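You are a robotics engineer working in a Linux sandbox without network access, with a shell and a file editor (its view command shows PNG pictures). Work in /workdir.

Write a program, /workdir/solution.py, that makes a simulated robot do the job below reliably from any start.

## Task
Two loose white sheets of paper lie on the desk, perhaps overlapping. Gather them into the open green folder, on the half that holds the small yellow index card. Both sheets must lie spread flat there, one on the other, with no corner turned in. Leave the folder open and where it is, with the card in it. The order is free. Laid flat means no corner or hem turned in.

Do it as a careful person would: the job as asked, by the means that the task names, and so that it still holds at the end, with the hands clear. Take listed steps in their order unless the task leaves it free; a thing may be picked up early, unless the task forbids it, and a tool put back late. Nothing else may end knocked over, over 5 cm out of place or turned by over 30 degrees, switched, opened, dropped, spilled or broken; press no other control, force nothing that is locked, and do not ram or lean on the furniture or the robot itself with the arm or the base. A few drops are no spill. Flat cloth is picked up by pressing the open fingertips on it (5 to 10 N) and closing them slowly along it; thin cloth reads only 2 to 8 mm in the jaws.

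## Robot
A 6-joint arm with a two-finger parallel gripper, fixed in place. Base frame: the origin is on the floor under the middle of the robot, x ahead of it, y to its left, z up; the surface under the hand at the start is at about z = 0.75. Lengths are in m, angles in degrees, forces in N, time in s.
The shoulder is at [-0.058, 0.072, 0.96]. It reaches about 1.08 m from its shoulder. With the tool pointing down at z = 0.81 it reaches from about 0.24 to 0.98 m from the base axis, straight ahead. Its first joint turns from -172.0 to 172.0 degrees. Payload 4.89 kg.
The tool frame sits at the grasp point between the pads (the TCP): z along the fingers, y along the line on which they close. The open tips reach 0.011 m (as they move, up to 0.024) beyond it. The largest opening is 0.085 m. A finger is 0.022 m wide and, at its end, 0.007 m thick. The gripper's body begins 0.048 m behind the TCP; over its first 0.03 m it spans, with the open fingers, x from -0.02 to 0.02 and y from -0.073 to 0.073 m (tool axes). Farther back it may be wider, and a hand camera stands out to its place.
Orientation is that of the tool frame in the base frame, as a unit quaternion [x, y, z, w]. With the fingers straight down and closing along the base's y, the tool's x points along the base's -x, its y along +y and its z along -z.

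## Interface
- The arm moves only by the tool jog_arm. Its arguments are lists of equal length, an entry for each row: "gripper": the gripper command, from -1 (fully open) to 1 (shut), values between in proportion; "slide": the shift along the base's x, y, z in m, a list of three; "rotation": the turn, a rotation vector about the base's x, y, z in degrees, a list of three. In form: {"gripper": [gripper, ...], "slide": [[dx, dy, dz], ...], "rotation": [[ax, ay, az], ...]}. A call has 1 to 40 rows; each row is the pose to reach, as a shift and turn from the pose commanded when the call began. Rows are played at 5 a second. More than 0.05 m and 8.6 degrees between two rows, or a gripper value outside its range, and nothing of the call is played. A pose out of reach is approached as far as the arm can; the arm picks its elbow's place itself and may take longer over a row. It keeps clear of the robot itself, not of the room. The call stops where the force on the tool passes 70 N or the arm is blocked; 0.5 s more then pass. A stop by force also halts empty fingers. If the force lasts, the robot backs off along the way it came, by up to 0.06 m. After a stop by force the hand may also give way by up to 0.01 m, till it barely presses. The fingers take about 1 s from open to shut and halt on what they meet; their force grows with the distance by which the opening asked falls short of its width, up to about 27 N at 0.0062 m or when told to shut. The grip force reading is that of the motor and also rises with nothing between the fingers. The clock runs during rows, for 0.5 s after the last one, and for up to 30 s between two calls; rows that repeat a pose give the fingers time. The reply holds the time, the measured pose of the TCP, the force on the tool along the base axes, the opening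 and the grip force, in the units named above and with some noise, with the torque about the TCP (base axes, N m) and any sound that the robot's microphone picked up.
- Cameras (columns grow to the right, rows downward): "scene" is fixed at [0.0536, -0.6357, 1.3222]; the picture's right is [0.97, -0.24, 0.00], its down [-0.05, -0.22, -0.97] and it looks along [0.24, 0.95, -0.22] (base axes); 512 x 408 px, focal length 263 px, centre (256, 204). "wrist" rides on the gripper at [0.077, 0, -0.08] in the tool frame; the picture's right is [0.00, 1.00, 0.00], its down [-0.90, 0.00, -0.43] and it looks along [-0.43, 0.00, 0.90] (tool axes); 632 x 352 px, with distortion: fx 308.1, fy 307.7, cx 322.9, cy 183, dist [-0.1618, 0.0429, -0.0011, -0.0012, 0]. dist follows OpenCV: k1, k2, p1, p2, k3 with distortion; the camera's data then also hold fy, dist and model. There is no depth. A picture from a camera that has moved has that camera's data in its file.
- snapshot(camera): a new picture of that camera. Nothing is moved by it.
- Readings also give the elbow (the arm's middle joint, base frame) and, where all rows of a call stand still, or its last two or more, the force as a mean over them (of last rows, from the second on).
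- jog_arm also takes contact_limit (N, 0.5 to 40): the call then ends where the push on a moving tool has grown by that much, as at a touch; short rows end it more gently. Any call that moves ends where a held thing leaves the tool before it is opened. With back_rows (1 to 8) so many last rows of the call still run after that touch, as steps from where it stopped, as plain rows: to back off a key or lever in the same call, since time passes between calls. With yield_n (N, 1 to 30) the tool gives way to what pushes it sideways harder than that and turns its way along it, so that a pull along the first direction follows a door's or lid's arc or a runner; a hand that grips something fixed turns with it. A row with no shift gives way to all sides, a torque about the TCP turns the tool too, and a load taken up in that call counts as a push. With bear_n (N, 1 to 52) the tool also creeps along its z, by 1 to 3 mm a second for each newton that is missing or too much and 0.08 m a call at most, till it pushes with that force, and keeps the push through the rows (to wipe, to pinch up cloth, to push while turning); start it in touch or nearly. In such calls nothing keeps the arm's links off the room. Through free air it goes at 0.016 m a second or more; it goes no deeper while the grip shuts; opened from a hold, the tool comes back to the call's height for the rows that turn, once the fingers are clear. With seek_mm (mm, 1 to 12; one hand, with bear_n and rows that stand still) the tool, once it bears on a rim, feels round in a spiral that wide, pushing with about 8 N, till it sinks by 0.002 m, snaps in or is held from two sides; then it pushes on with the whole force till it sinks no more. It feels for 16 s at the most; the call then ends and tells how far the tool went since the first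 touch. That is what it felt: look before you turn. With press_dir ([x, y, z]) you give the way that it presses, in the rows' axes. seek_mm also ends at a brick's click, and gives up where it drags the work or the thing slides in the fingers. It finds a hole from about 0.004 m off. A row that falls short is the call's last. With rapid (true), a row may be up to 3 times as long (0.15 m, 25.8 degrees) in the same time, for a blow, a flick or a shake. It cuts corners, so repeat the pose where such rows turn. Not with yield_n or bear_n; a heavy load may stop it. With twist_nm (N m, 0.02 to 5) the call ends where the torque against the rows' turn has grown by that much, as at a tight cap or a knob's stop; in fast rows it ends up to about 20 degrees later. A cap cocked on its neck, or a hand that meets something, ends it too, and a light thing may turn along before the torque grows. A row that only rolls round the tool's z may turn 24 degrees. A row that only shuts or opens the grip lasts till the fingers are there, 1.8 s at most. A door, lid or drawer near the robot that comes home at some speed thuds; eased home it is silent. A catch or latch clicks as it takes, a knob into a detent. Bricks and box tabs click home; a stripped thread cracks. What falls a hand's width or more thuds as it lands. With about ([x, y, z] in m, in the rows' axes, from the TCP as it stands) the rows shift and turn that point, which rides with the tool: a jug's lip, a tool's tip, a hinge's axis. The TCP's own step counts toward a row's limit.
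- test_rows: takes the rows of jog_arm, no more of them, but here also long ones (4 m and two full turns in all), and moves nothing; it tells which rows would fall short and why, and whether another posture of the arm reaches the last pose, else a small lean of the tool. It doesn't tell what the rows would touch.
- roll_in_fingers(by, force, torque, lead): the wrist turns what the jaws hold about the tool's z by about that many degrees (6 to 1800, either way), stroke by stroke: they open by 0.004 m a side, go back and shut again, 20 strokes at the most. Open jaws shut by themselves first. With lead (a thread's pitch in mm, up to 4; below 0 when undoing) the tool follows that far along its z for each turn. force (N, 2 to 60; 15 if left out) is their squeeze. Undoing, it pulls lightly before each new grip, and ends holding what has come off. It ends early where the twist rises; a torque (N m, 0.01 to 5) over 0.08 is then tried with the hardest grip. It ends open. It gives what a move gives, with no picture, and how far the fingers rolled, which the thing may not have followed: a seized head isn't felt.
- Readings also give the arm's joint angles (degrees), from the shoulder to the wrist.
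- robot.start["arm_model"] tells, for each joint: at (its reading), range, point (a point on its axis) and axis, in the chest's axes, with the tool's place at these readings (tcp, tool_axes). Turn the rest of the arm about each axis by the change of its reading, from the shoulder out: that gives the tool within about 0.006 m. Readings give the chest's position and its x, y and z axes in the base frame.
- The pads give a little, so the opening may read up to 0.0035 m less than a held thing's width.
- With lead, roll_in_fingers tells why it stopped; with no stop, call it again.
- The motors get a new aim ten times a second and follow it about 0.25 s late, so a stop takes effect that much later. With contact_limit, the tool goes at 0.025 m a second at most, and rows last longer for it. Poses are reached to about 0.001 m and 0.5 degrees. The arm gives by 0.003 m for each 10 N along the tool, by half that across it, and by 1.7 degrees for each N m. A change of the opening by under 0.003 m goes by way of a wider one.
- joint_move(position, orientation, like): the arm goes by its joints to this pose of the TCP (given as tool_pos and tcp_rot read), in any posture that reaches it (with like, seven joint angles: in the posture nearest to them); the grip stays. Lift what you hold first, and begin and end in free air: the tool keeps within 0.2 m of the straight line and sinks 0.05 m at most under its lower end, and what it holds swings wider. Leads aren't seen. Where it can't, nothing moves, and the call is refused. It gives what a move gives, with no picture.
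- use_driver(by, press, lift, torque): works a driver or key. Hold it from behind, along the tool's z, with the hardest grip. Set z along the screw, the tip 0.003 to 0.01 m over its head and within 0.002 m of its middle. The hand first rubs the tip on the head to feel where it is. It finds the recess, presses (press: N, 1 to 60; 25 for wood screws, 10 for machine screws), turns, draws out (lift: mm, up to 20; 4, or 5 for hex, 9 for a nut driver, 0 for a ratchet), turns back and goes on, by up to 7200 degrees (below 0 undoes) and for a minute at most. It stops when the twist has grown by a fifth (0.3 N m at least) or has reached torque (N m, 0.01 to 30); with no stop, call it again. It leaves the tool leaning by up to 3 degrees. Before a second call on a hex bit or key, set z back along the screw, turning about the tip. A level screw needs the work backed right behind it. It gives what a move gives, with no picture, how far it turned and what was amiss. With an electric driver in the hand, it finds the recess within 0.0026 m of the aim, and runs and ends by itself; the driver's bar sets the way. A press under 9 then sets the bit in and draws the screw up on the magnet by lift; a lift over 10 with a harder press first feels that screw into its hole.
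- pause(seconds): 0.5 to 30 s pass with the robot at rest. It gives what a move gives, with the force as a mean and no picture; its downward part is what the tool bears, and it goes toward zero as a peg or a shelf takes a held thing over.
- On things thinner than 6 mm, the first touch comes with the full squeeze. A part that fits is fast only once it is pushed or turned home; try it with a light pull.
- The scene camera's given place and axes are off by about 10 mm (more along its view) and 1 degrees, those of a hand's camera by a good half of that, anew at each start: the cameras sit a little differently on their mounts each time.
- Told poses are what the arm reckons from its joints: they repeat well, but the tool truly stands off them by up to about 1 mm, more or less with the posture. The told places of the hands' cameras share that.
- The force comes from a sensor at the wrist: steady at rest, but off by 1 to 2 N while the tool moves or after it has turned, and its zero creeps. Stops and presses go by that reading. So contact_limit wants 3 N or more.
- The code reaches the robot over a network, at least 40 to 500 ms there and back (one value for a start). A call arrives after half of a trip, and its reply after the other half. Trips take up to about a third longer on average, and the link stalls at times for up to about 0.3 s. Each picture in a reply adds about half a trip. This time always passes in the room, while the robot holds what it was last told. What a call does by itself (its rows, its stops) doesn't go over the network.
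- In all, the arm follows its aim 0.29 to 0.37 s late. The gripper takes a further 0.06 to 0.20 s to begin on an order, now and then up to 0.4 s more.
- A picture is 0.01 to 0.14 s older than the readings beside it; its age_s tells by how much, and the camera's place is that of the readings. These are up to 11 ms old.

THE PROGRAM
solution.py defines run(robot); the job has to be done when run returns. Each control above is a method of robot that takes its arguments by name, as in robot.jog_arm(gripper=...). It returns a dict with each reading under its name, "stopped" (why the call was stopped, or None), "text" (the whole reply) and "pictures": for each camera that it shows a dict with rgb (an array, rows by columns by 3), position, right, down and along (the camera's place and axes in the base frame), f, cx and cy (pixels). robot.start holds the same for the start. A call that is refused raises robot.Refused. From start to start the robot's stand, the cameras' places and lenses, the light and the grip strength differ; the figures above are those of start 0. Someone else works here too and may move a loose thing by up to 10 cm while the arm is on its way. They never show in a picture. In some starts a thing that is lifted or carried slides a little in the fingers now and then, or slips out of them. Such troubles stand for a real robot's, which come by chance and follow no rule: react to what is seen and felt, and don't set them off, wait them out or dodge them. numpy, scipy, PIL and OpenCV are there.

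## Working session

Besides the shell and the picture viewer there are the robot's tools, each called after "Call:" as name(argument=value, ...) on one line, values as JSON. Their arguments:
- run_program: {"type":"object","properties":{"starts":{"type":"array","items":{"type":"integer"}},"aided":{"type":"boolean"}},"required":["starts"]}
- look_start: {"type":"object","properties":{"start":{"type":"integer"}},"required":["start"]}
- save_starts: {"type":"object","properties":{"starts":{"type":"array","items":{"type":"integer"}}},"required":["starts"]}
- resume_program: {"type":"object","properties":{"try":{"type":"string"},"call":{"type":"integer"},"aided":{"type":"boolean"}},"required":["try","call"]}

Start 0 reads:
time: 0.0
tool_pos: [0.2596, 0.5865, 1.0551]
tcp_rot: [0.0, 1.0, 0.0, 0.0]
force: [0.0, 0.0, 0.0]
wrist_torque: [0.0, 0.0, 0.0]
opening: 0.0851
finger_force: 0.0
joint angles: [58.7, 16.3, 0.0, 84.1, 100.5, 90.0, 58.7]
elbow: [0.1161, 0.105, 1.3679]
chest position: [-0.0, -0.0002, 0.9601]
chest axes: [[1.0, 0.0, 0.0], [0.0, 1.0, 0.0], [0.0, 0.0, 1.0]]
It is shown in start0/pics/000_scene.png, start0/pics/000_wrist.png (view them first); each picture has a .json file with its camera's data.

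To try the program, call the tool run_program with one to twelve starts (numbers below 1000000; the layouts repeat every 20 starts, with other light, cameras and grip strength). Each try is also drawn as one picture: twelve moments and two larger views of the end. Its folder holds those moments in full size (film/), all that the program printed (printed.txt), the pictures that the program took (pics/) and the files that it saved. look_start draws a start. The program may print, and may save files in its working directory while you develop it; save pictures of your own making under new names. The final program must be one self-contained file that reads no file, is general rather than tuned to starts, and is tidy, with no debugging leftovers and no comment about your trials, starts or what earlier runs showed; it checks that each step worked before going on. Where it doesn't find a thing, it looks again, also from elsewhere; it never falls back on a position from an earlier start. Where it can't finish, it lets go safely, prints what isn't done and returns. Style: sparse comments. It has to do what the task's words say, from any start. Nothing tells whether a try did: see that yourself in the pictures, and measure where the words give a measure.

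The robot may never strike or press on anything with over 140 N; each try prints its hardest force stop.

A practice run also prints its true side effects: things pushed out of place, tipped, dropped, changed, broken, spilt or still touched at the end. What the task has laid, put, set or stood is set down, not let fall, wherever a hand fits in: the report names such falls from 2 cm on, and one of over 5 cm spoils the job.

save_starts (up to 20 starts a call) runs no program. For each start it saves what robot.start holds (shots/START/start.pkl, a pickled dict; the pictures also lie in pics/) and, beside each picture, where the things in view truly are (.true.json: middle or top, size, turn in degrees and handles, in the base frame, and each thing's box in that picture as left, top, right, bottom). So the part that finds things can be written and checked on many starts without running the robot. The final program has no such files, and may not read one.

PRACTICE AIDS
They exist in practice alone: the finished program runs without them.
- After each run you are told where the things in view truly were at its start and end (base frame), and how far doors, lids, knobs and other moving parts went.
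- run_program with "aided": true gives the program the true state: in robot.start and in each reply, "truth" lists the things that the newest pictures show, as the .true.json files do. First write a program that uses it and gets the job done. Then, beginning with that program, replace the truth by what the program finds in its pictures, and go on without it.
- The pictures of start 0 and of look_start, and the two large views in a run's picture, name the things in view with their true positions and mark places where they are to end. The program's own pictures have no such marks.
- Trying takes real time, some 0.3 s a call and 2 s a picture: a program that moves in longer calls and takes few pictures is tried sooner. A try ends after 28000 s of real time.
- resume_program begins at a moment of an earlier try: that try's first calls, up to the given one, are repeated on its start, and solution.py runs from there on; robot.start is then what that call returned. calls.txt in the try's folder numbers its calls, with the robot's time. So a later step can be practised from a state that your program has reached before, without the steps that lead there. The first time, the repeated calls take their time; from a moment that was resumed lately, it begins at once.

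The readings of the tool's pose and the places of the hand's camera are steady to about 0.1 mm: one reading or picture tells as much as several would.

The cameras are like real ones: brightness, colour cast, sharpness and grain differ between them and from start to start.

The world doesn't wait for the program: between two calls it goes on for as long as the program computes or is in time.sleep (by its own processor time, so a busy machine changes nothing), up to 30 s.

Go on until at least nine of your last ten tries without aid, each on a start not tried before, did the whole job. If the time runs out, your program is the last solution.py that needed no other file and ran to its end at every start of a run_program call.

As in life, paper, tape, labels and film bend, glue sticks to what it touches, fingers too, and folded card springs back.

```bash
cd /workdir; ls -laR . | head -50; cat start0/pics/*.json; nproc; python3 -c "import numpy, scipy, cv2, PIL; print(numpy.__version__, scipy.__version__, cv2.__version__)"
```

```text
.:
total 16
drwxr-xr-x  4 agent agent 4096 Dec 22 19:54 .
drwxr-xr-x 22 root  root  4096 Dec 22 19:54 ..
drwxr-xr-x  2 agent agent 4096 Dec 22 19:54 pics
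drwxr-xr-x  3 agent agent 4096 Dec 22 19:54 start0

./pics:
total 8
drwxr-xr-x 2 agent agent 4096 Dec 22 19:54 .
drwxr-xr-x 4 agent agent 4096 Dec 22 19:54 ..

./start0:
total 12
drwxr-xr-x 3 agent agent 4096 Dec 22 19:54 .
drwxr-xr-x 4 agent agent 4096 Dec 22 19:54 ..
drwxr-xr-x 2 agent agent 4096 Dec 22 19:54 pics

./start0/pics:
total 600
drwxr-xr-x 2 agent agent   4096 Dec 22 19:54 .
drwxr-xr-x 3 agent agent   4096 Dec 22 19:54 ..
-rw-r--r-- 1 agent agent    198 Jan  1  1970 000_scene.json
-rw-r--r-- 1 agent agent 311310 Jan  1  1970 000_scene.png
-rw-r--r-- 1 agent agent    276 Jan  1  1970 000_wrist.json
-rw-r--r-- 1 agent agent 278934 Jan  1  1970 000_wrist.png
{"position": [0.0536, -0.6357, 1.3222], "right": [0.9701, -0.2426, 0.0], "down": [-0.0539, -0.2154, -0.975], "along": [0.2365, 0.9459, -0.2221], "f": 262.7, "cx": 256.0, "cy": 204.0, "age_s": 0.055}{"position": [0.1826, 0.586, 1.1348], "right": [0.0009, 1.0, -0.0011], "down": [0.9031, -0.0003, 0.4296], "along": [0.4296, -0.0013, -0.9031], "f": 308.1, "cx": 322.9, "cy": 183.0, "fy": 307.7, "dist": [-0.1618, 0.0429, -0.0011, -0.0012, 0], "model": "radial", "age_s": 0.047}2
2.3.5 1.16.1 4.12.0
```

View /workdir/start0/pics/000_scene.png

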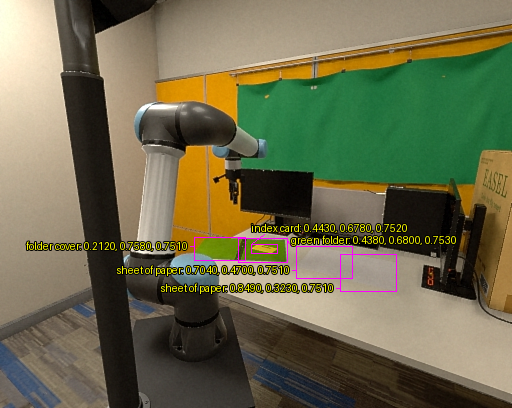

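View /workdir/start0/pics/000_wrist.png

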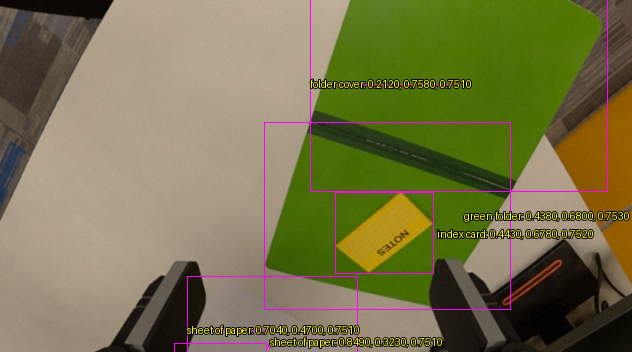

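Call:
save_starts(starts=[0,1,2,3,4,5,6,7,8,9,10,11,12,13,14,15,16,17,18,19])

```text
shots/0: start.pkl, pics/000_scene.true.json, pics/000_wrist.true.json
shots/1: start.pkl, pics/000_scene.true.json, pics/000_wrist.true.json
shots/2: start.pkl, pics/000_scene.true.json, pics/000_wrist.true.json
shots/3: start.pkl, pics/000_scene.true.json, pics/000_wrist.true.json
shots/4: start.pkl, pics/000_scene.true.json, pics/000_wrist.true.json
shots/5: start.pkl, pics/000_scene.true.json, pics/000_wrist.true.json
shots/6: start.pkl, pics/000_scene.true.json, pics/000_wrist.true.json
shots/7: start.pkl, pics/000_scene.true.json, pics/000_wrist.true.json
shots/8: start.pkl, pics/000_scene.true.json, pics/000_wrist.true.json
shots/9: start.pkl, pics/000_scene.true.json, pics/000_wrist.true.json
shots/10: start.pkl, pics/000_scene.true.json, pics/000_wrist.true.json
shots/11: start.pkl, pics/000_scene.true.json, pics/000_wrist.true.json
shots/12: start.pkl, pics/000_scene.true.json, pics/000_wrist.true.json
shots/13: start.pkl, pics/000_scene.true.json, pics/000_wrist.true.json
shots/14: start.pkl, pics/000_scene.true.json, pics/000_wrist.true.json
shots/15: start.pkl, pics/000_scene.true.json, pics/000_wrist.true.json
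shots/16: start.pkl, pics/000_scene.true.json, pics/000_wrist.true.json
shots/17: start.pkl, pics/000_scene.true.json, pics/000_wrist.true.json
shots/18: start.pkl, pics/000_scene.true.json, pics/000_wrist.true.json
shots/19: start.pkl, pics/000_scene.true.json, pics/000_wrist.true.json
```

```bash
cd /workdir; ls shots/0 shots/0/pics; cat shots/0/pics/*.true.json; python3 -c "
import pickle
d=pickle.load(open('shots/0/start.pkl','rb'))
for k,v in d.items():
    if k=='pictures':
        for c,p in v.items():
            print(c,{a:(b if a!='rgb' else b.shape) for a,b in p.items()})
    else: print(k,repr(v))
"
```

```text
shots/0:
pics
start.pkl

shots/0/pics:
000_scene.json
000_scene.png
000_scene.true.json
000_wrist.json
000_wrist.png
000_wrist.true.json
{"time_s": 0.0, "things": [{"name": "sheet of paper", "centre": [0.704, 0.47, 0.751], "corners": [[0.882, 0.507, 0.752], [0.728, 0.65, 0.751], [0.526, 0.433, 0.75], [0.679, 0.29, 0.75]], "top_z": 0.752, "own_corners": [[0.526, 0.433, 0.75], [0.679, 0.29, 0.75], [0.882, 0.507, 0.752], [0.728, 0.65, 0.751]], "lies_open": 1.0, "box": [296, 246, 352, 278]}, {"name": "open folder", "top": [0.443, 0.678, 0.751], "size": [0.23, 0.306], "yaw": -19.0}, {"name": "sheet of paper", "centre": [0.849, 0.323, 0.751], "corners": [[1.027, 0.362, 0.751], [0.872, 0.504, 0.752], [0.672, 0.285, 0.75], [0.826, 0.143, 0.75]], "top_z": 0.752, "own_corners": [[0.672, 0.285, 0.75], [0.826, 0.143, 0.75], [1.027, 0.362, 0.751], [0.872, 0.504, 0.752]], "lies_open": 1.0, "box": [340, 254, 396, 291]}, {"name": "folder cover", "centre": [0.212, 0.758, 0.751], "handles": [[0.095, 0.798, 0.751]], "moves": "turns", "axis": [-0.33, -0.95, 0.0], "pivot": [0.322, 0.72, 0.753], "now": 180.0, "shut_open": [0.0, 180.0], "box": [194, 237, 245, 260]}, {"name":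 "green folder", "centre": [0.438, 0.68, 0.753], "size": [0.245, 0.308, 0.005], "yaw": -19.0, "tilt": 0, "foot_top_z": [0.75, 0.755], "box": [238, 238, 287, 262]}, {"name": "index card", "centre": [0.443, 0.678, 0.752], "size": [0.127, 0.076, 0.002], "yaw": -45.0, "tilt": 0, "foot_top_z": [0.751, 0.754], "box": [251, 244, 277, 253]}]}{"time_s": 0.0, "things": [{"name": "sheet of paper", "centre": [0.704, 0.47, 0.751], "corners": [[0.882, 0.507, 0.752], [0.728, 0.65, 0.751], [0.526, 0.433, 0.75], [0.679, 0.29, 0.75]], "top_z": 0.752, "own_corners": [[0.526, 0.433, 0.75], [0.679, 0.29, 0.75], [0.882, 0.507, 0.752], [0.728, 0.65, 0.751]], "lies_open": 1.0, "box": [187, 276, 357, 383]}, {"name": "open folder", "top": [0.443, 0.678, 0.751], "size": [0.23, 0.306], "yaw": -19.0}, {"name": "sheet of paper", "centre": [0.849, 0.323, 0.751], "corners": [[1.027, 0.362, 0.751], [0.872, 0.504, 0.752], [0.672, 0.285, 0.75], [0.826, 0.143, 0.75]], "top_z": 0.752, "own_corners": [[0.672, 0.285, 0.75], [0.826, 0.143, 0.75], [1.027, 0.362, 0.751], [0.872, 0.504, 0.752]], "lies_open": 1.0, "box": [174, 343, 266, 383]}, {"name": "folder cover", "centre": [0.212, 0.758, 0.751], "handles": [[0.095, 0.798, 0.751]], "moves": "turns", "axis": [-0.33, -0.95, 0.0], "pivot": [0.322, 0.72, 0.753], "now": 180.0, "shut_open": [0.0, 180.0], "box": [310, -19, 607, 191]}, {"name": "green folder", "centre": [0.438, 0.68, 0.753], "size": [0.245, 0.308, 0.005], "yaw": -19.0, "tilt": 0, "foot_top_z": [0.75, 0.755], "box": [264, 122, 510, 309]}, {"name": "index card", "centre": [0.443, 0.678, 0.752], "size": [0.127, 0.076, 0.002], "yaw": -45.0, "tilt": 0, "foot_top_z": [0.751, 0.754], "box": [335, 192, 433, 273]}]}stopped None
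text 'time: 0.0\ntool_pos: [0.2596, 0.5865, 1.0551]\ntcp_rot: [0.0, 1.0, 0.0, 0.0]\nforce: [0.0, 0.0, 0.0]\nwrist_torque: [0.0, 0.0, 0.0]\nopening: 0.0851\nfinger_force: 0.0\njoint angles: [58.7, 16.3, 0.0, 84.1, 100.5, 90.0, 58.7]\nelbow: [0.1161, 0.105, 1.3679]\nchest position: [-0.0, -0.0002, 0.9601]\nchest axes: [[1.0, 0.0, 0.0], [0.0, 1.0, 0.0], [0.0, 0.0, 1.0]]'
time 0.0
tool_pos [0.2596, 0.5865, 1.0551]
tcp_rot [0.0, 1.0, 0.0, 0.0]
force [0.0, 0.0, 0.0]
wrist_torque [0.0, 0.0, 0.0]
opening 0.0851
finger_force 0.0
joint angles [58.7, 16.3, 0.0, 84.1, 100.5, 90.0, 58.7]
elbow [0.1161, 0.105, 1.3679]
chest position [-0.0, -0.0002, 0.9601]
chest axes [[1.0, 0.0, 0.0], [0.0, 1.0, 0.0], [0.0, 0.0, 1.0]]
scene {'position': array([ 0.0536, -0.6357,  1.3222]), 'right': array([ 0.9701, -0.2426,  0.    ]), 'down': array([-0.0539, -0.2154, -0.975 ]), 'along': array([ 0.2365,  0.9459, -0.2221]), 'f': 262.7, 'cx': 256.0, 'cy': 204.0, 'age_s': 0.055, 'rgb': (408, 512, 3)}
wrist {'position': array([0.1826, 0.586 , 1.1348]), 'right': array([ 9.0e-04,  1.0e+00, -1.1e-03]), 'down': array([ 9.031e-01, -3.000e-04,  4.296e-01]), 'along': array([ 0.4296, -0.0013, -0.9031]), 'f': 308.1, 'cx': 322.9, 'cy': 183.0, 'fy': 307.7, 'dist': array([-0.1618,  0.0429, -0.0011, -0.0012,  0.    ]), 'model': 'radial', 'age_s': 0.047, 'rgb': (352, 632, 3)}
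arm_model {'at': [58.71, 16.28, 0.0, 84.14, 100.46, 90.0, 58.74], 'range': [[-170.0, 170.0], [-95.0, 112.0], [0.0, 0.0], [2.0, 164.0], [-66.0, 273.0], [-170.0, 170.0], [-175.0, 175.0]], 'point': [[0.06, 0.0, 0.0], [-0.0579, 0.0717, 0.0], [-0.0579, 0.0717, 0.0], [0.1159, 0.1054, 0.408], [0.3161, 0.4349, 0.3371], [0.2076, 0.5009, 0.3371], [0.2595, 0.5864, 0.2371]], 'axis': [[0.0, 0.0, 1.0], [-0.8546, 0.5193, 0.0], [0.0, 0.0, 0.0], [-0.8546, 0.5193, 0.0], [0.8546, -0.5193, 0.0], [-0.5193, -0.8546, -0.0007], [0.0003, 0.0006, -1.0]], 'slides': [False, False, False, False, False, False, False], 'tcp': [0.2596, 0.5865, 0.0951], 'tool_axes': [[-1.0, 0.0004, -0.0003], [0.0004, 1.0, 0.0006], [0.0003, 0.0006, -1.0]]}
```

```bash
cd /workdir; cat > show.py <<'E'
import pickle,json,numpy as np,cv2
for i in range(20):
    d=pickle.load(open(f'shots/{i}/start.pkl','rb'))
    th={}
    t=json.load(open(f'shots/{i}/pics/000_scene.true.json'))['things']
    print('==',i,d['tool_pos'],d['tcp_rot'],d['joint angles'],d['chest position'],d['arm_model']['point'][0], np.round(d['pictures']['scene']['position'],2))
    for x in t:
        if x['name']=='sheet of paper':
            c=np.array(x['own_corners']); e=c[3]-c[0]; e2=c[1]-c[0]
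            print('   sheet',x['centre'],'yaw(long) %.0f'%np.degrees(np.arctan2(e[1],e[0])),'%.3f %.3f'%(np.linalg.norm(e),np.linalg.norm(e2)),x['top_z'],c[:,2], 'r=%.2f'%np.hypot(x['centre'][0]-0.06,x['centre'][1]))
        else:
            print('   ',x['name'],x.get('centre',x.get('top')),x.get('size'),x.get('yaw'))
for cam in ['scene','wrist']:
    ims=[pickle.load(open(f'shots/{i}/start.pkl','rb'))['pictures'][cam]['rgb'] for i in range(20)]
    h,w=ims[0].shape[:2]
    print([im.shape for im in ims])
    ims=[cv2.resize(im,(w,h)) for im in ims]
    for k in range(2):
        sub=ims[k*10:k*10+10]+[ims[0]*0]*2
        M=np.vstack([np.hstack(sub[r*3:r*3+3]) for r in range(4)])
        cv2.imwrite(f'pics/m_{cam}{k}.png',M[...,::-1])
E
python3 show.py
```

```text
== 0 [0.2596, 0.5865, 1.0551] [0.0, 1.0, 0.0, 0.0] [58.7, 16.3, 0.0, 84.1, 100.5, 90.0, 58.7] [-0.0, -0.0002, 0.9601] [0.06, 0.0, 0.0] [ 0.05 -0.64  1.32]
   sheet [0.704, 0.47, 0.751] yaw(long) 47 0.296 0.209 0.752 [0.75  0.75  0.752 0.751] r=0.80
    open folder [0.443, 0.678, 0.751] [0.23, 0.306] -19.0
   sheet [0.849, 0.323, 0.751] yaw(long) 48 0.297 0.209 0.752 [0.75  0.75  0.751 0.752] r=0.85
    folder cover [0.212, 0.758, 0.751] None None
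    green folder [0.438, 0.68, 0.753] [0.245, 0.308, 0.005] -19.0
    index card [0.443, 0.678, 0.752] [0.127, 0.076, 0.002] -45.0
== 1 [0.2404, 0.5242, 1.0491] [0.001, 1.0, -0.001, 0.0] [57.0, 7.7, 0.0, 95.6, 103.2, 90.0, 57.1] [-0.0, 0.0001, 0.9601] [0.06, 0.0, 0.0] [ 0.41 -0.64  1.32]
   sheet [0.668, 0.506, 0.751] yaw(long) 47 0.297 0.211 0.752 [0.75  0.75  0.752 0.751] r=0.79
    open folder [0.407, 0.714, 0.751] [0.23, 0.306] -19.0
   sheet [0.814, 0.359, 0.751] yaw(long) 47 0.297 0.210 0.752 [0.75  0.75  0.751 0.752] r=0.84
    green folder [0.403, 0.715, 0.753] [0.245, 0.308, 0.005] -19.0
    index card [0.407, 0.714, 0.752] [0.127, 0.076, 0.002] -45.0
    folder cover [0.177, 0.793, 0.751] None None
== 2 [0.5172, 0.1454, 1.0561] [0.0, 1.0, 0.0, 0.0] [1.4, -2.9, 0.0, 105.6, 102.7, 90.0, 1.4] [-0.0001, 0.0001, 0.9601] [0.06, 0.0, 0.0] [0.22 0.5  1.47]
   sheet [0.633, 0.47, 0.751] yaw(long) 47 0.296 0.209 0.752 [0.75  0.75  0.752 0.751] r=0.74
    open folder [0.372, 0.678, 0.751] [0.23, 0.306] -19.0
   sheet [0.779, 0.323, 0.751] yaw(long) 48 0.297 0.210 0.752 [0.75  0.75  0.751 0.752] r=0.79
    right monitor power key [0.824, 0.023, 0.866] None None
    right monitor brighter key [0.844, 0.041, 0.867] None None
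    right monitor dimmer key [0.86, 0.055, 0.868] None None
== 3 [0.403, 0.3686, 1.0365] [0.0, 1.0, 0.0, 0.0] [31.6, 1.1, 0.0, 104.7, 105.8, 90.0, 31.6] [-0.0002, 0.0001, 0.96] [0.06, 0.0, 0.0] [ 0.22 -0.64  1.32]
   sheet [0.704, 0.47, 0.751] yaw(long) 47 0.296 0.209 0.752 [0.75  0.75  0.752 0.751] r=0.80
    open folder [0.443, 0.678, 0.751] [0.23, 0.306] -19.0
   sheet [0.849, 0.323, 0.751] yaw(long) 48 0.297 0.209 0.752 [0.75  0.75  0.751 0.752] r=0.85
    index card [0.443, 0.678, 0.752] [0.127, 0.076, 0.002] -45.0
    green folder [0.438, 0.68, 0.753] [0.245, 0.308, 0.005] -19.0
== 4 [0.2742, 0.5205, 1.0381] [-0.001, 1.0, 0.0, 0.0] [53.9, 9.1, 0.0, 95.6, 104.7, 90.0, 53.8] [-0.0001, 0.0, 0.96] [0.06, 0.0, 0.0] [ 0.23 -0.64  1.32]
   sheet [0.668, 0.506, 0.751] yaw(long) 47 0.297 0.210 0.752 [0.75  0.75  0.752 0.751] r=0.79
    open folder [0.407, 0.714, 0.751] [0.23, 0.306] -19.0
   sheet [0.814, 0.359, 0.751] yaw(long) 47 0.297 0.210 0.752 [0.75  0.75  0.751 0.752] r=0.84
    green folder [0.403, 0.715, 0.753] [0.245, 0.308, 0.005] -19.0
    index card [0.407, 0.714, 0.752] [0.127, 0.076, 0.002] -45.0
    folder cover [0.176, 0.793, 0.751] None None
== 5 [0.3688, 0.4978, 0.9908] [0.0, 1.0, 0.0, 0.0] [44.9, 14.1, 0.0, 96.7, 110.8, 89.9, 44.9] [-0.0002, 0.0002, 0.96] [0.06, 0.0, 0.0] [ 0.22 -0.64  1.32]
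   sheet [0.633, 0.47, 0.751] yaw(long) 47 0.297 0.209 0.752 [0.75  0.75  0.752 0.751] r=0.74
    open folder [0.372, 0.679, 0.751] [0.23, 0.306] -19.0
   sheet [0.778, 0.323, 0.751] yaw(long) 48 0.297 0.210 0.752 [0.75  0.75  0.751 0.752] r=0.79
    index card [0.372, 0.679, 0.752] [0.127, 0.076, 0.002] -45.0
    green folder [0.367, 0.68, 0.753] [0.245, 0.308, 0.005] -19.0
    folder cover [0.141, 0.758, 0.751] None None
== 6 [0.5561, 0.0696, 0.9949] [-0.001, 1.0, 0.001, -0.001] [-7.6, 2.7, 0.0, 109.4, 111.9, 90.0, -7.6] [-0.0003, 0.0001, 0.96] [0.06, 0.0, 0.0] [ 0.41 -0.64  1.32]
   sheet [0.703, 0.471, 0.751] yaw(long) 47 0.298 0.210 0.752 [0.75  0.75  0.752 0.751] r=0.80
    open folder [0.442, 0.679, 0.751] [0.23, 0.306] -19.0
   sheet [0.849, 0.323, 0.751] yaw(long) 47 0.297 0.210 0.752 [0.75  0.75  0.751 0.752] r=0.85
== 7 [0.5151, 0.008, 1.008] [-0.002, 1.0, 0.0, -0.001] [-16.2, -4.5, 0.0, 114.4, 109.8, 90.0, -16.3] [0.0002, 0.0001, 0.96] [0.06, 0.0, 0.0] [0.06 0.5  1.31]
   sheet [0.668, 0.506, 0.751] yaw(long) 47 0.297 0.210 0.752 [0.75  0.75  0.752 0.751] r=0.79
    open folder [0.407, 0.714, 0.751] [0.23, 0.306] -19.0
   sheet [0.814, 0.359, 0.751] yaw(long) 47 0.297 0.210 0.752 [0.75  0.75  0.751 0.752] r=0.84
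== 8 [0.547, 0.1863, 1.0515] [0.0, 1.0, 0.0, 0.0] [6.0, 3.1, 0.0, 100.3, 103.4, 90.0, 6.1] [-0.0002, -0.0001, 0.9601] [0.06, 0.0, 0.0] [ 0.23 -0.49  1.32]
   sheet [0.633, 0.47, 0.751] yaw(long) 47 0.296 0.209 0.752 [0.75  0.75  0.752 0.751] r=0.74
    open folder [0.372, 0.678, 0.751] [0.23, 0.306] -19.0
   sheet [0.779, 0.323, 0.751] yaw(long) 48 0.297 0.210 0.752 [0.75  0.75  0.751 0.752] r=0.79
    right monitor power key [0.824, 0.023, 0.866] None None
    right monitor brighter key [0.844, 0.041, 0.867] None None
    right monitor dimmer key [0.86, 0.055, 0.868] None None
== 9 [0.1303, 0.4445, 1.0857] [0.0, 1.0, 0.001, 0.0] [63.7, -8.0, 0.0, 105.8, 97.9, 89.9, 63.7] [-0.0, -0.0, 0.9598] [0.06, 0.0, 0.0] [ 0.23 -0.64  1.32]
   sheet [0.704, 0.47, 0.751] yaw(long) 47 0.296 0.209 0.752 [0.75  0.75  0.752 0.751] r=0.80
    open folder [0.443, 0.678, 0.751] [0.23, 0.306] -19.0
   sheet [0.849, 0.323, 0.751] yaw(long) 48 0.297 0.209 0.752 [0.75  0.75  0.751 0.752] r=0.85
== 10 [0.3723, 0.3925, 1.0209] [0.0, 1.0, 0.0, 0.0] [36.0, 1.5, 0.0, 106.7, 108.1, 90.0, 36.0] [-0.0001, -0.0004, 0.9599] [0.06, 0.0, 0.0] [ 0.22 -0.49  1.32]
   sheet [0.668, 0.506, 0.751] yaw(long) 47 0.297 0.211 0.752 [0.75  0.75  0.752 0.751] r=0.79
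    open folder [0.407, 0.714, 0.751] [0.23, 0.306] -19.0
   sheet [0.814, 0.359, 0.751] yaw(long) 47 0.297 0.210 0.752 [0.75  0.75  0.751 0.752] r=0.84
    index card [0.407, 0.714, 0.752] [0.127, 0.076, 0.002] -45.0
    green folder [0.403, 0.715, 0.753] [0.245, 0.308, 0.005] -19.0
== 11 [0.4871, 0.3085, 1.0513] [0.0, 1.0, 0.001, -0.001] [21.0, 3.8, 0.0, 99.6, 103.3, 89.9, 21.1] [0.0001, 0.0001, 0.9601] [0.06, 0.0, 0.0] [0.23 0.65 1.31]
   sheet [0.633, 0.47, 0.751] yaw(long) 47 0.297 0.209 0.752 [0.75  0.75  0.752 0.751] r=0.74
    open folder [0.372, 0.679, 0.751] [0.23, 0.306] -19.0
   sheet [0.778, 0.323, 0.751] yaw(long) 48 0.297 0.210 0.752 [0.75  0.75  0.751 0.752] r=0.79
== 12 [0.2472, 0.5293, 1.0092] [0.002, 1.0, 0.0, 0.0] [56.7, 10.1, 0.0, 98.8, 108.8, 90.0, 56.9] [-0.0, 0.0, 0.96] [0.06, 0.0, 0.0] [ 0.4  -0.49  1.32]
   sheet [0.704, 0.47, 0.751] yaw(long) 47 0.296 0.209 0.752 [0.75  0.75  0.752 0.751] r=0.80
    open folder [0.443, 0.678, 0.751] [0.23, 0.306] -19.0
   sheet [0.849, 0.323, 0.751] yaw(long) 48 0.297 0.209 0.752 [0.75  0.75  0.751 0.752] r=0.85
    folder cover [0.212, 0.758, 0.751] None None
    green folder [0.438, 0.68, 0.753] [0.245, 0.308, 0.005] -19.0
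    index card [0.443, 0.678, 0.752] [0.127, 0.076, 0.002] -45.0
== 13 [0.3355, 0.3653, 1.0809] [0.0, 1.0, 0.0, 0.0] [36.0, -6.8, 0.0, 105.5, 98.7, 90.0, 35.9] [-0.0001, -0.0001, 0.9601] [0.06, 0.0, 0.0] [0.05 0.64 1.47]
   sheet [0.668, 0.506, 0.751] yaw(long) 47 0.297 0.211 0.752 [0.75  0.75  0.752 0.751] r=0.79
    open folder [0.407, 0.714, 0.751] [0.23, 0.306] -19.0
   sheet [0.814, 0.359, 0.751] yaw(long) 47 0.297 0.210 0.752 [0.75  0.75  0.751 0.752] r=0.84
== 14 [0.049, 0.5015, 1.045] [0.0, 1.0, 0.002, 0.001] [75.8, 0.4, 0.0, 104.1, 104.7, 90.0, 75.8] [-0.0, 0.0, 0.96] [0.06, 0.0, 0.0] [ 0.23 -0.64  1.32]
   sheet [0.633, 0.47, 0.751] yaw(long) 47 0.296 0.209 0.752 [0.75  0.75  0.752 0.751] r=0.74
    open folder [0.372, 0.678, 0.751] [0.23, 0.306] -19.0
   sheet [0.779, 0.323, 0.751] yaw(long) 48 0.297 0.210 0.752 [0.75  0.75  0.751 0.752] r=0.79
    folder cover [0.141, 0.758, 0.751] None None
== 15 [0.3831, 0.4003, 1.0121] [0.0, 1.0, 0.0, -0.001] [36.0, 3.7, 0.0, 105.7, 109.2, 90.0, 36.0] [-0.0001, -0.0, 0.96] [0.06, 0.0, 0.0] [ 0.06 -0.64  1.48]
   sheet [0.668, 0.506, 0.751] yaw(long) 47 0.297 0.211 0.752 [0.75  0.75  0.752 0.751] r=0.79
    open folder [0.407, 0.714, 0.751] [0.23, 0.306] -19.0
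   sheet [0.814, 0.359, 0.751] yaw(long) 47 0.297 0.210 0.752 [0.75  0.75  0.751 0.752] r=0.84
    index card [0.407, 0.714, 0.752] [0.127, 0.076, 0.002] -45.0
    green folder [0.403, 0.715, 0.753] [0.245, 0.308, 0.005] -19.0
== 16 [0.0611, 0.4839, 1.0845] [0.0, 1.0, 0.0, 0.0] [73.8, -3.1, 0.0, 101.6, 98.5, 90.0, 73.8] [-0.0001, 0.0, 0.9599] [0.06, 0.0, 0.0] [ 0.4  -0.49  1.32]
   sheet [0.633, 0.47, 0.751] yaw(long) 47 0.296 0.209 0.752 [0.75  0.75  0.752 0.751] r=0.74
    open folder [0.372, 0.678, 0.751] [0.23, 0.306] -19.0
   sheet [0.779, 0.323, 0.751] yaw(long) 48 0.297 0.210 0.752 [0.75  0.75  0.751 0.752] r=0.79
    folder cover [0.141, 0.758, 0.751] None None
== 17 [0.1058, 0.6021, 1.0657] [0.0, 1.0, -0.001, 0.0] [72.9, 13.9, 0.0, 85.6, 99.5, 90.0, 72.8] [-0.0003, -0.0001, 0.96] [0.06, 0.0, 0.0] [ 0.22 -0.49  1.32]
   sheet [0.668, 0.506, 0.751] yaw(long) 47 0.297 0.211 0.752 [0.75  0.75  0.752 0.751] r=0.79
    open folder [0.407, 0.714, 0.751] [0.23, 0.306] -19.0
   sheet [0.814, 0.359, 0.751] yaw(long) 47 0.297 0.210 0.752 [0.75  0.75  0.751 0.752] r=0.84
    folder cover [0.177, 0.793, 0.751] None None
    green folder [0.403, 0.715, 0.753] [0.245, 0.308, 0.005] -19.0
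    index card [0.407, 0.714, 0.752] [0.127, 0.076, 0.002] -45.0
== 18 [0.0925, 0.4279, 1.0862] [0.0, 1.0, 0.0, 0.0] [67.4, -11.0, 0.0, 108.2, 97.1, 90.0, 67.5] [0.0002, 0.0001, 0.96] [0.06, 0.0, 0.0] [ 0.22 -0.49  1.32]
   sheet [0.633, 0.47, 0.751] yaw(long) 47 0.296 0.209 0.752 [0.75  0.75  0.752 0.751] r=0.74
    open folder [0.372, 0.678, 0.751] [0.23, 0.306] -19.0
   sheet [0.779, 0.323, 0.751] yaw(long) 48 0.297 0.210 0.752 [0.75  0.75  0.751 0.752] r=0.79
== 19 [0.5171, 0.0944, 1.0693] [0.0, 1.0, 0.0, 0.0] [-5.0, -5.1, 0.0, 105.7, 100.5, 90.0, -5.0] [-0.0002, 0.0001, 0.9599] [0.06, 0.0, 0.0] [ 0.39 -0.49  1.32]
   sheet [0.633, 0.47, 0.751] yaw(long) 47 0.297 0.209 0.752 [0.75  0.75  0.752 0.751] r=0.74
    open folder [0.372, 0.679, 0.751] [0.23, 0.306] -19.0
   sheet [0.778, 0.323, 0.751] yaw(long) 48 0.297 0.210 0.752 [0.75  0.75  0.751 0.752] r=0.79
    right monitor power key [0.824, 0.024, 0.866] None None
    right monitor brighter key [0.844, 0.041, 0.867] None None
    right monitor dimmer key [0.86, 0.055, 0.868] None None
[(408, 512, 3), (408, 512, 3), (408, 512, 3), (408, 512, 3), (408, 512, 3), (408, 512, 3), (408, 512, 3), (408, 512, 3), (408, 512, 3), (408, 512, 3), (408, 512, 3), (408, 512, 3), (408, 512, 3), (408, 512, 3), (408, 512, 3), (408, 512, 3), (408, 512, 3), (408, 512, 3), (408, 512, 3), (408, 512, 3)]
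[(352, 632, 3), (352, 632, 3), (352, 632, 3), (352, 632, 3), (352, 632, 3), (352, 632, 3), (352, 632, 3), (352, 632, 3), (352, 632, 3), (352, 632, 3), (352, 632, 3), (352, 632, 3), (352, 632, 3), (352, 632, 3), (352, 632, 3), (352, 632, 3), (352, 632, 3), (352, 632, 3), (352, 632, 3), (352, 632, 3)]
```

View /workdir/pics/m_scene0.png

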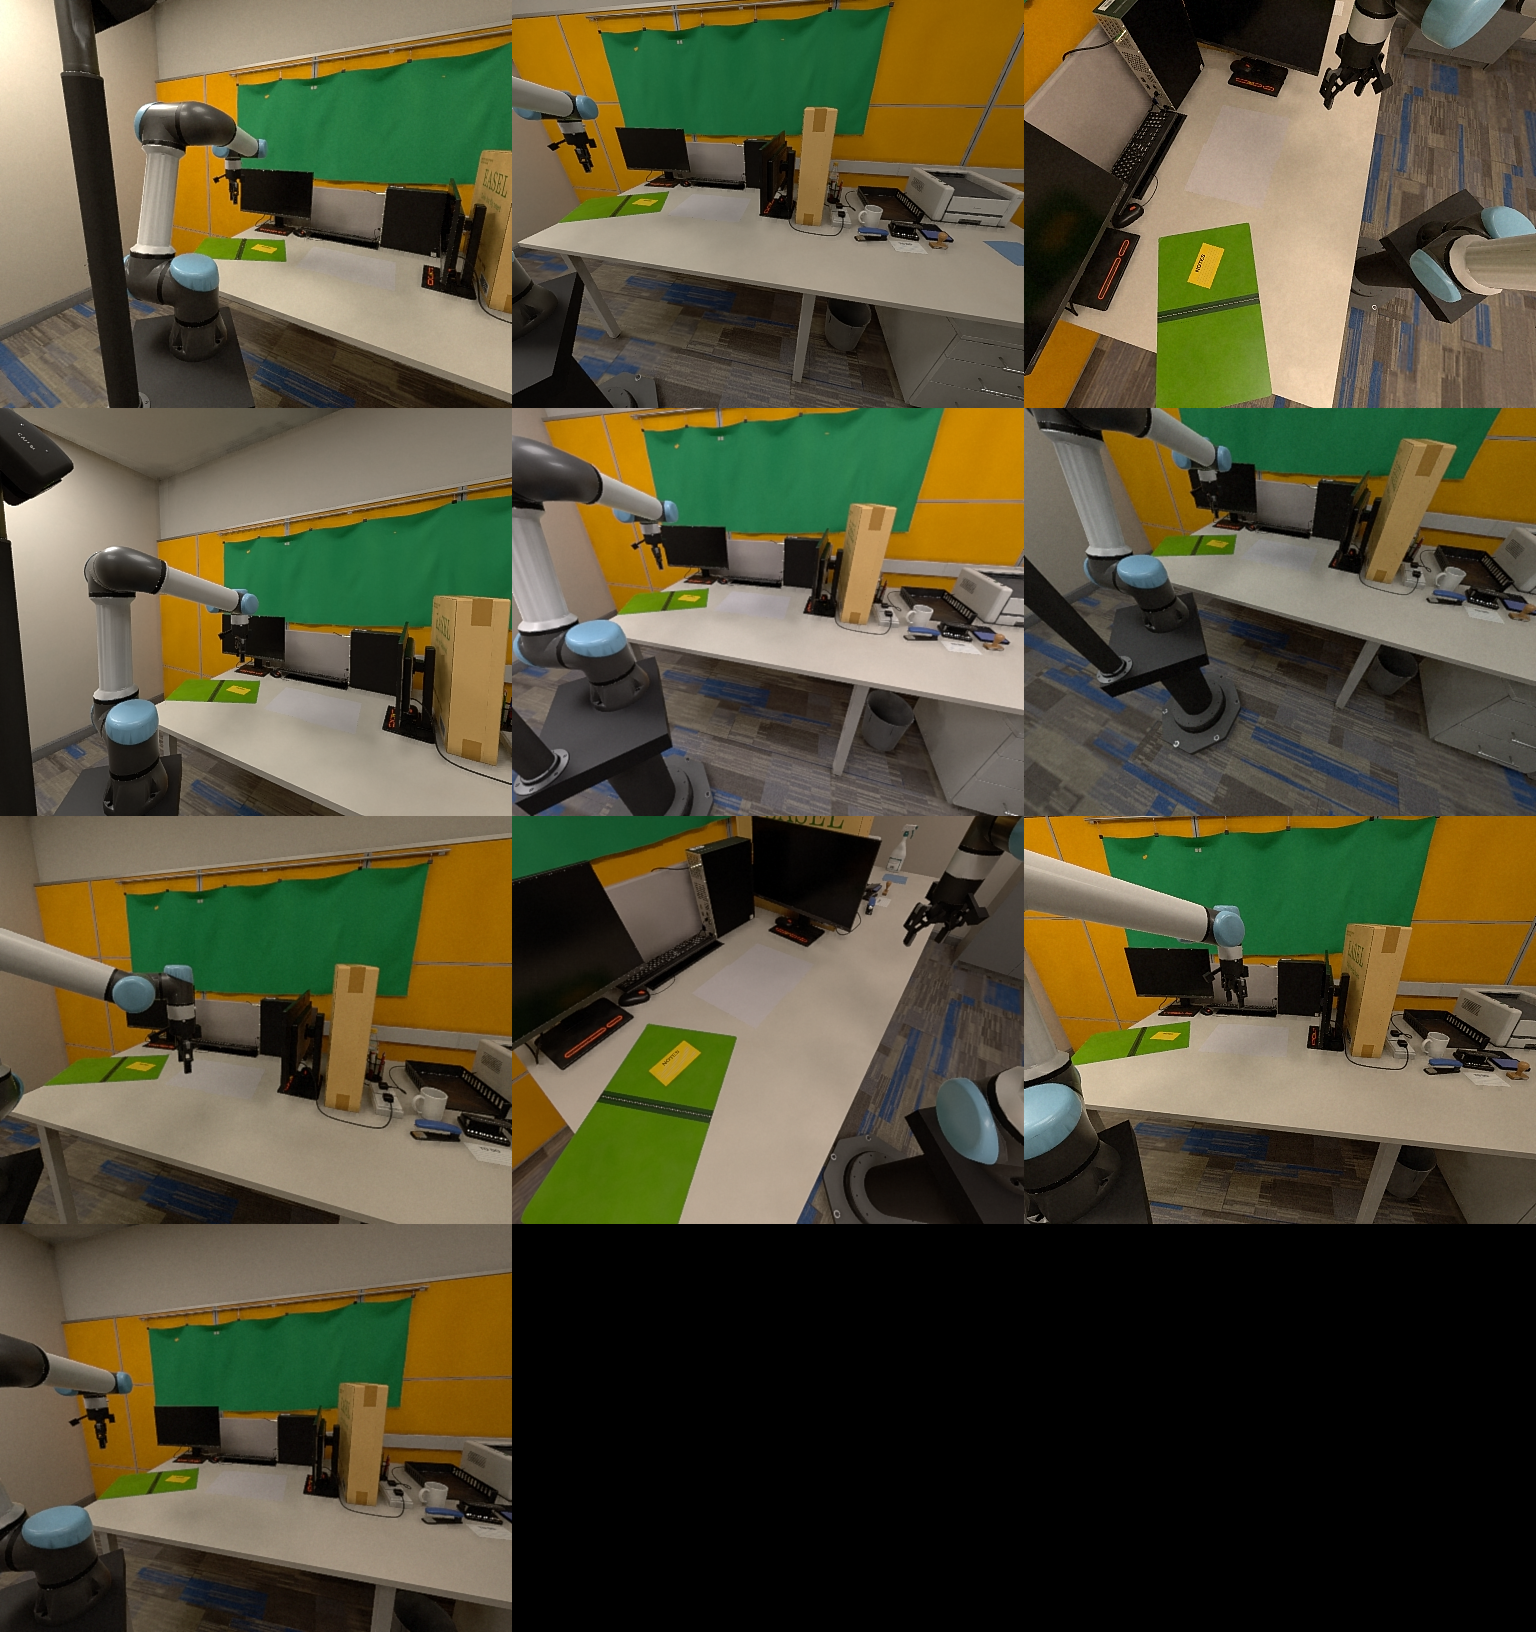

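View /workdir/pics/m_wrist0.png

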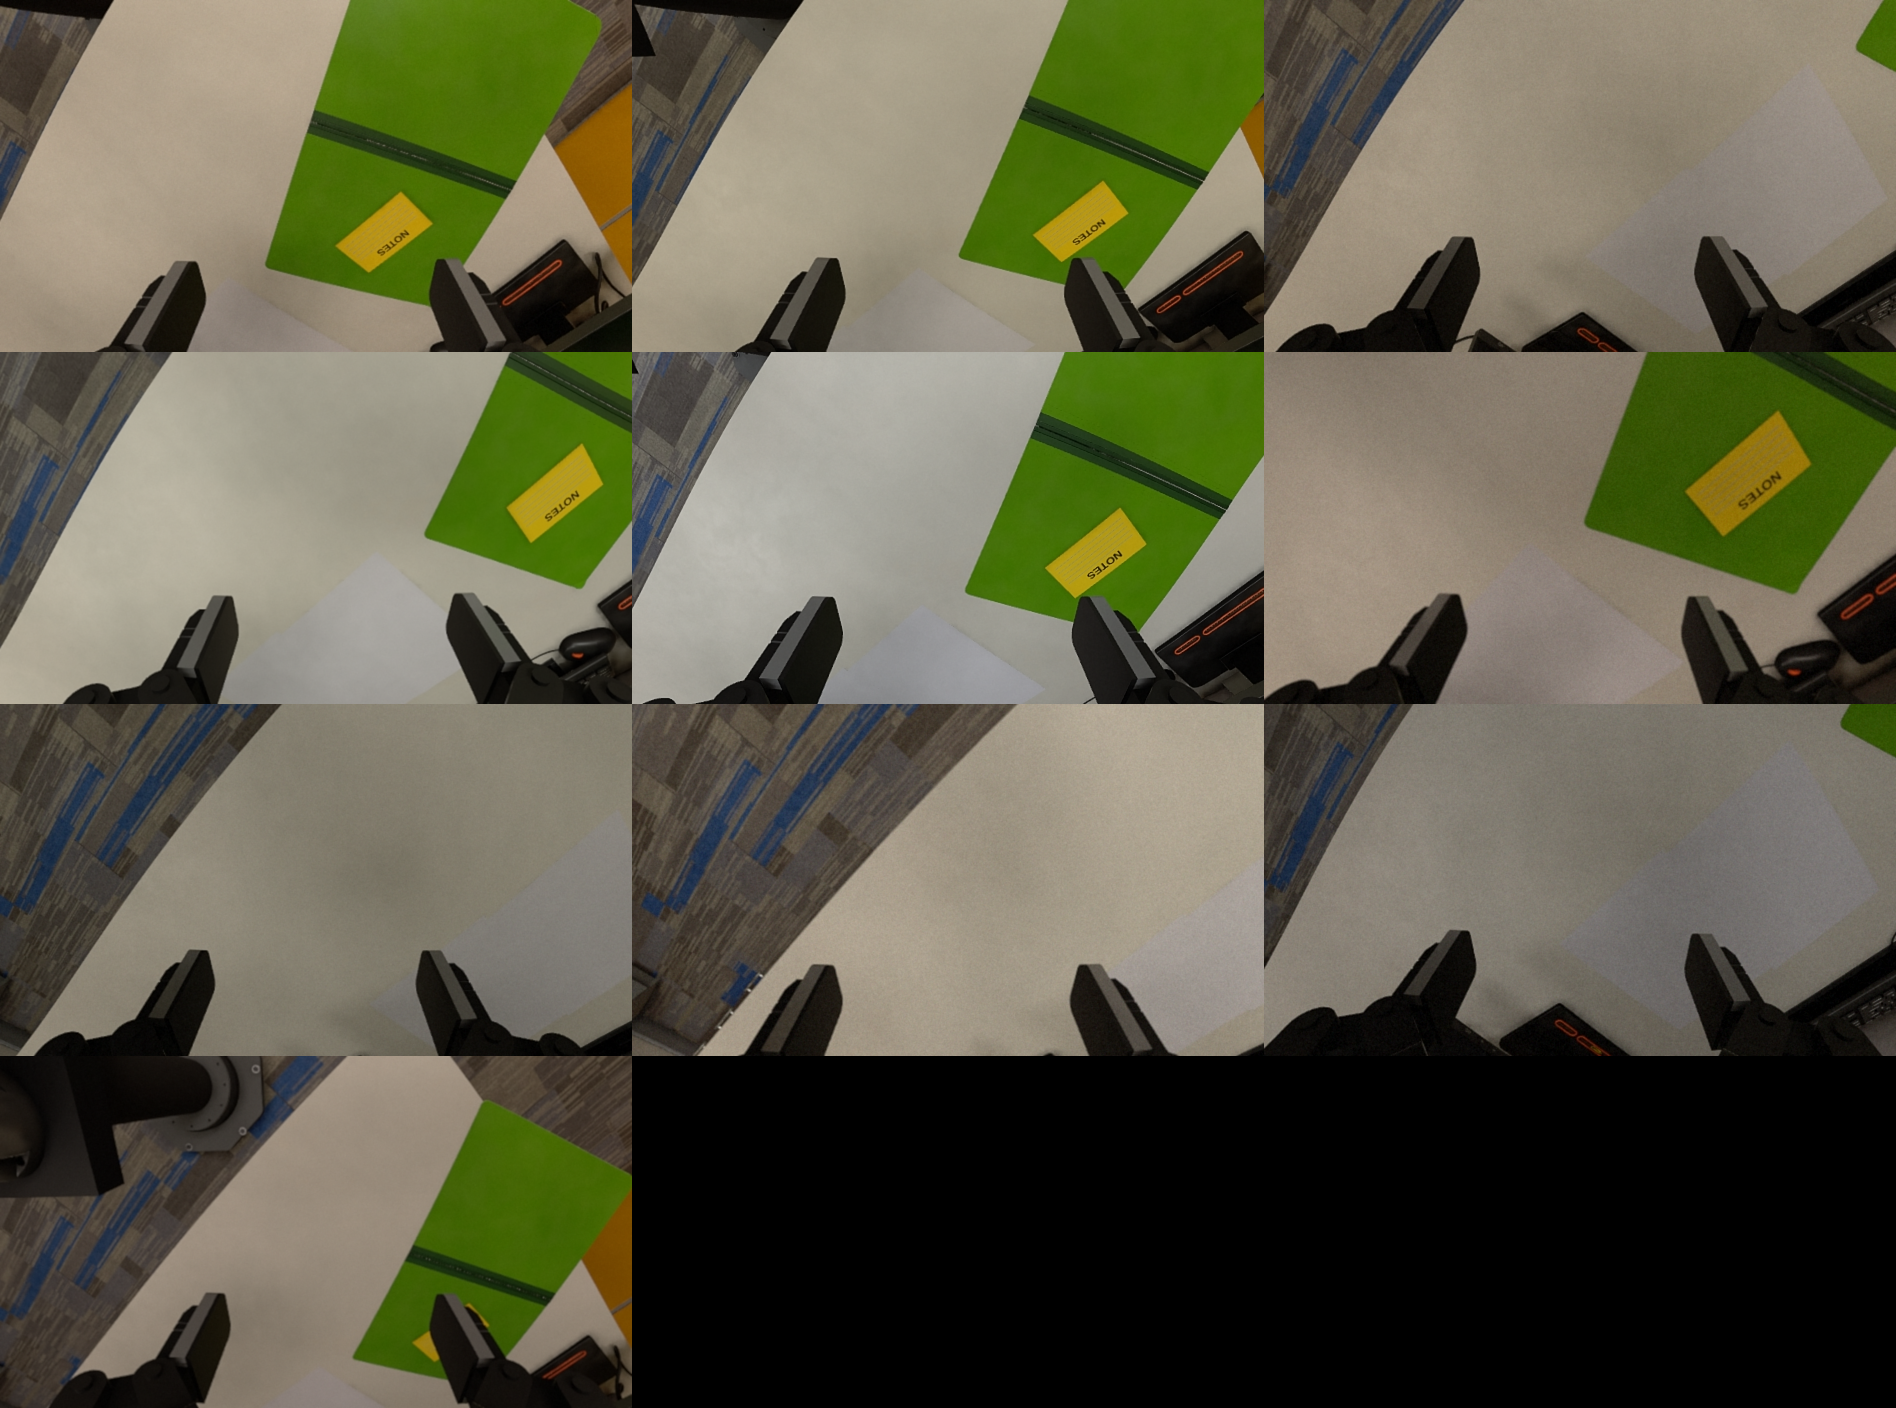

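```bash
cd /workdir; cat > viz.py <<'E'
import pickle,json,numpy as np,cv2
def project(p,P):
    d=P-np.asarray(p['position'])
    z=d@np.asarray(p['along']); zz=np.maximum(z,1e-6)
    x=d@np.asarray(p['right'])/zz; y=d@np.asarray(p['down'])/zz
    ok=z>0.01
    if 'dist' in p:
        k1,k2,p1,p2,k3=p['dist']; r2=x*x+y*y
        ok&=r2<2.5
        g=1+r2*(k1+r2*(k2+r2*k3))
        x,y=x*g+2*p1*x*y+p2*(r2+2*x*x), y*g+p1*(r2+2*y*y)+2*p2*x*y
    u=p['f']*x+p['cx']; v=p.get('fy',p['f'])*y+p['cy']
    return np.where(ok,u,-1e3),np.where(ok,v,-1e3)
def top(p,x0,x1,y0,y1,res=0.001,z=0.751):
    X,Y=np.meshgrid(np.arange(x0,x1,res),np.arange(y1,y0,-res))
    u,v=project(p,np.dstack([X,Y,X*0+z]))
    return cv2.remap(p['rgb'],u.astype('f4'),v.astype('f4'),cv2.INTER_LINEAR)
def load(path):
    p=json.load(open(path+'.json')); p['rgb']=cv2.imread(path+'.png')[...,::-1].copy(); return p
E
python3 -c "
from viz import *
p=load('shots/2/pics/000_scene')
T=top(p,-0.2,1.3,-0.3,1.2,0.0015)
for x in np.arange(-0.2,1.3,0.1):
    c=int((x+0.2)/0.0015); cv2.line(T,(c,0),(c,1000),(0,0,255),1); cv2.putText(T,'%.1f'%x,(c+2,12),0,0.4,(255,255,255))
for y in np.arange(-0.3,1.2,0.1):
    c=int((1.2-y)/0.0015); cv2.line(T,(0,c),(1000,c),(0,0,255),1); cv2.putText(T,'%.1f'%y,(2,c-2),0,0.4,(255,255,255))
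cv2.imwrite('pics/top2.png',T[...,::-1])
"
```

```text
(no output)
```

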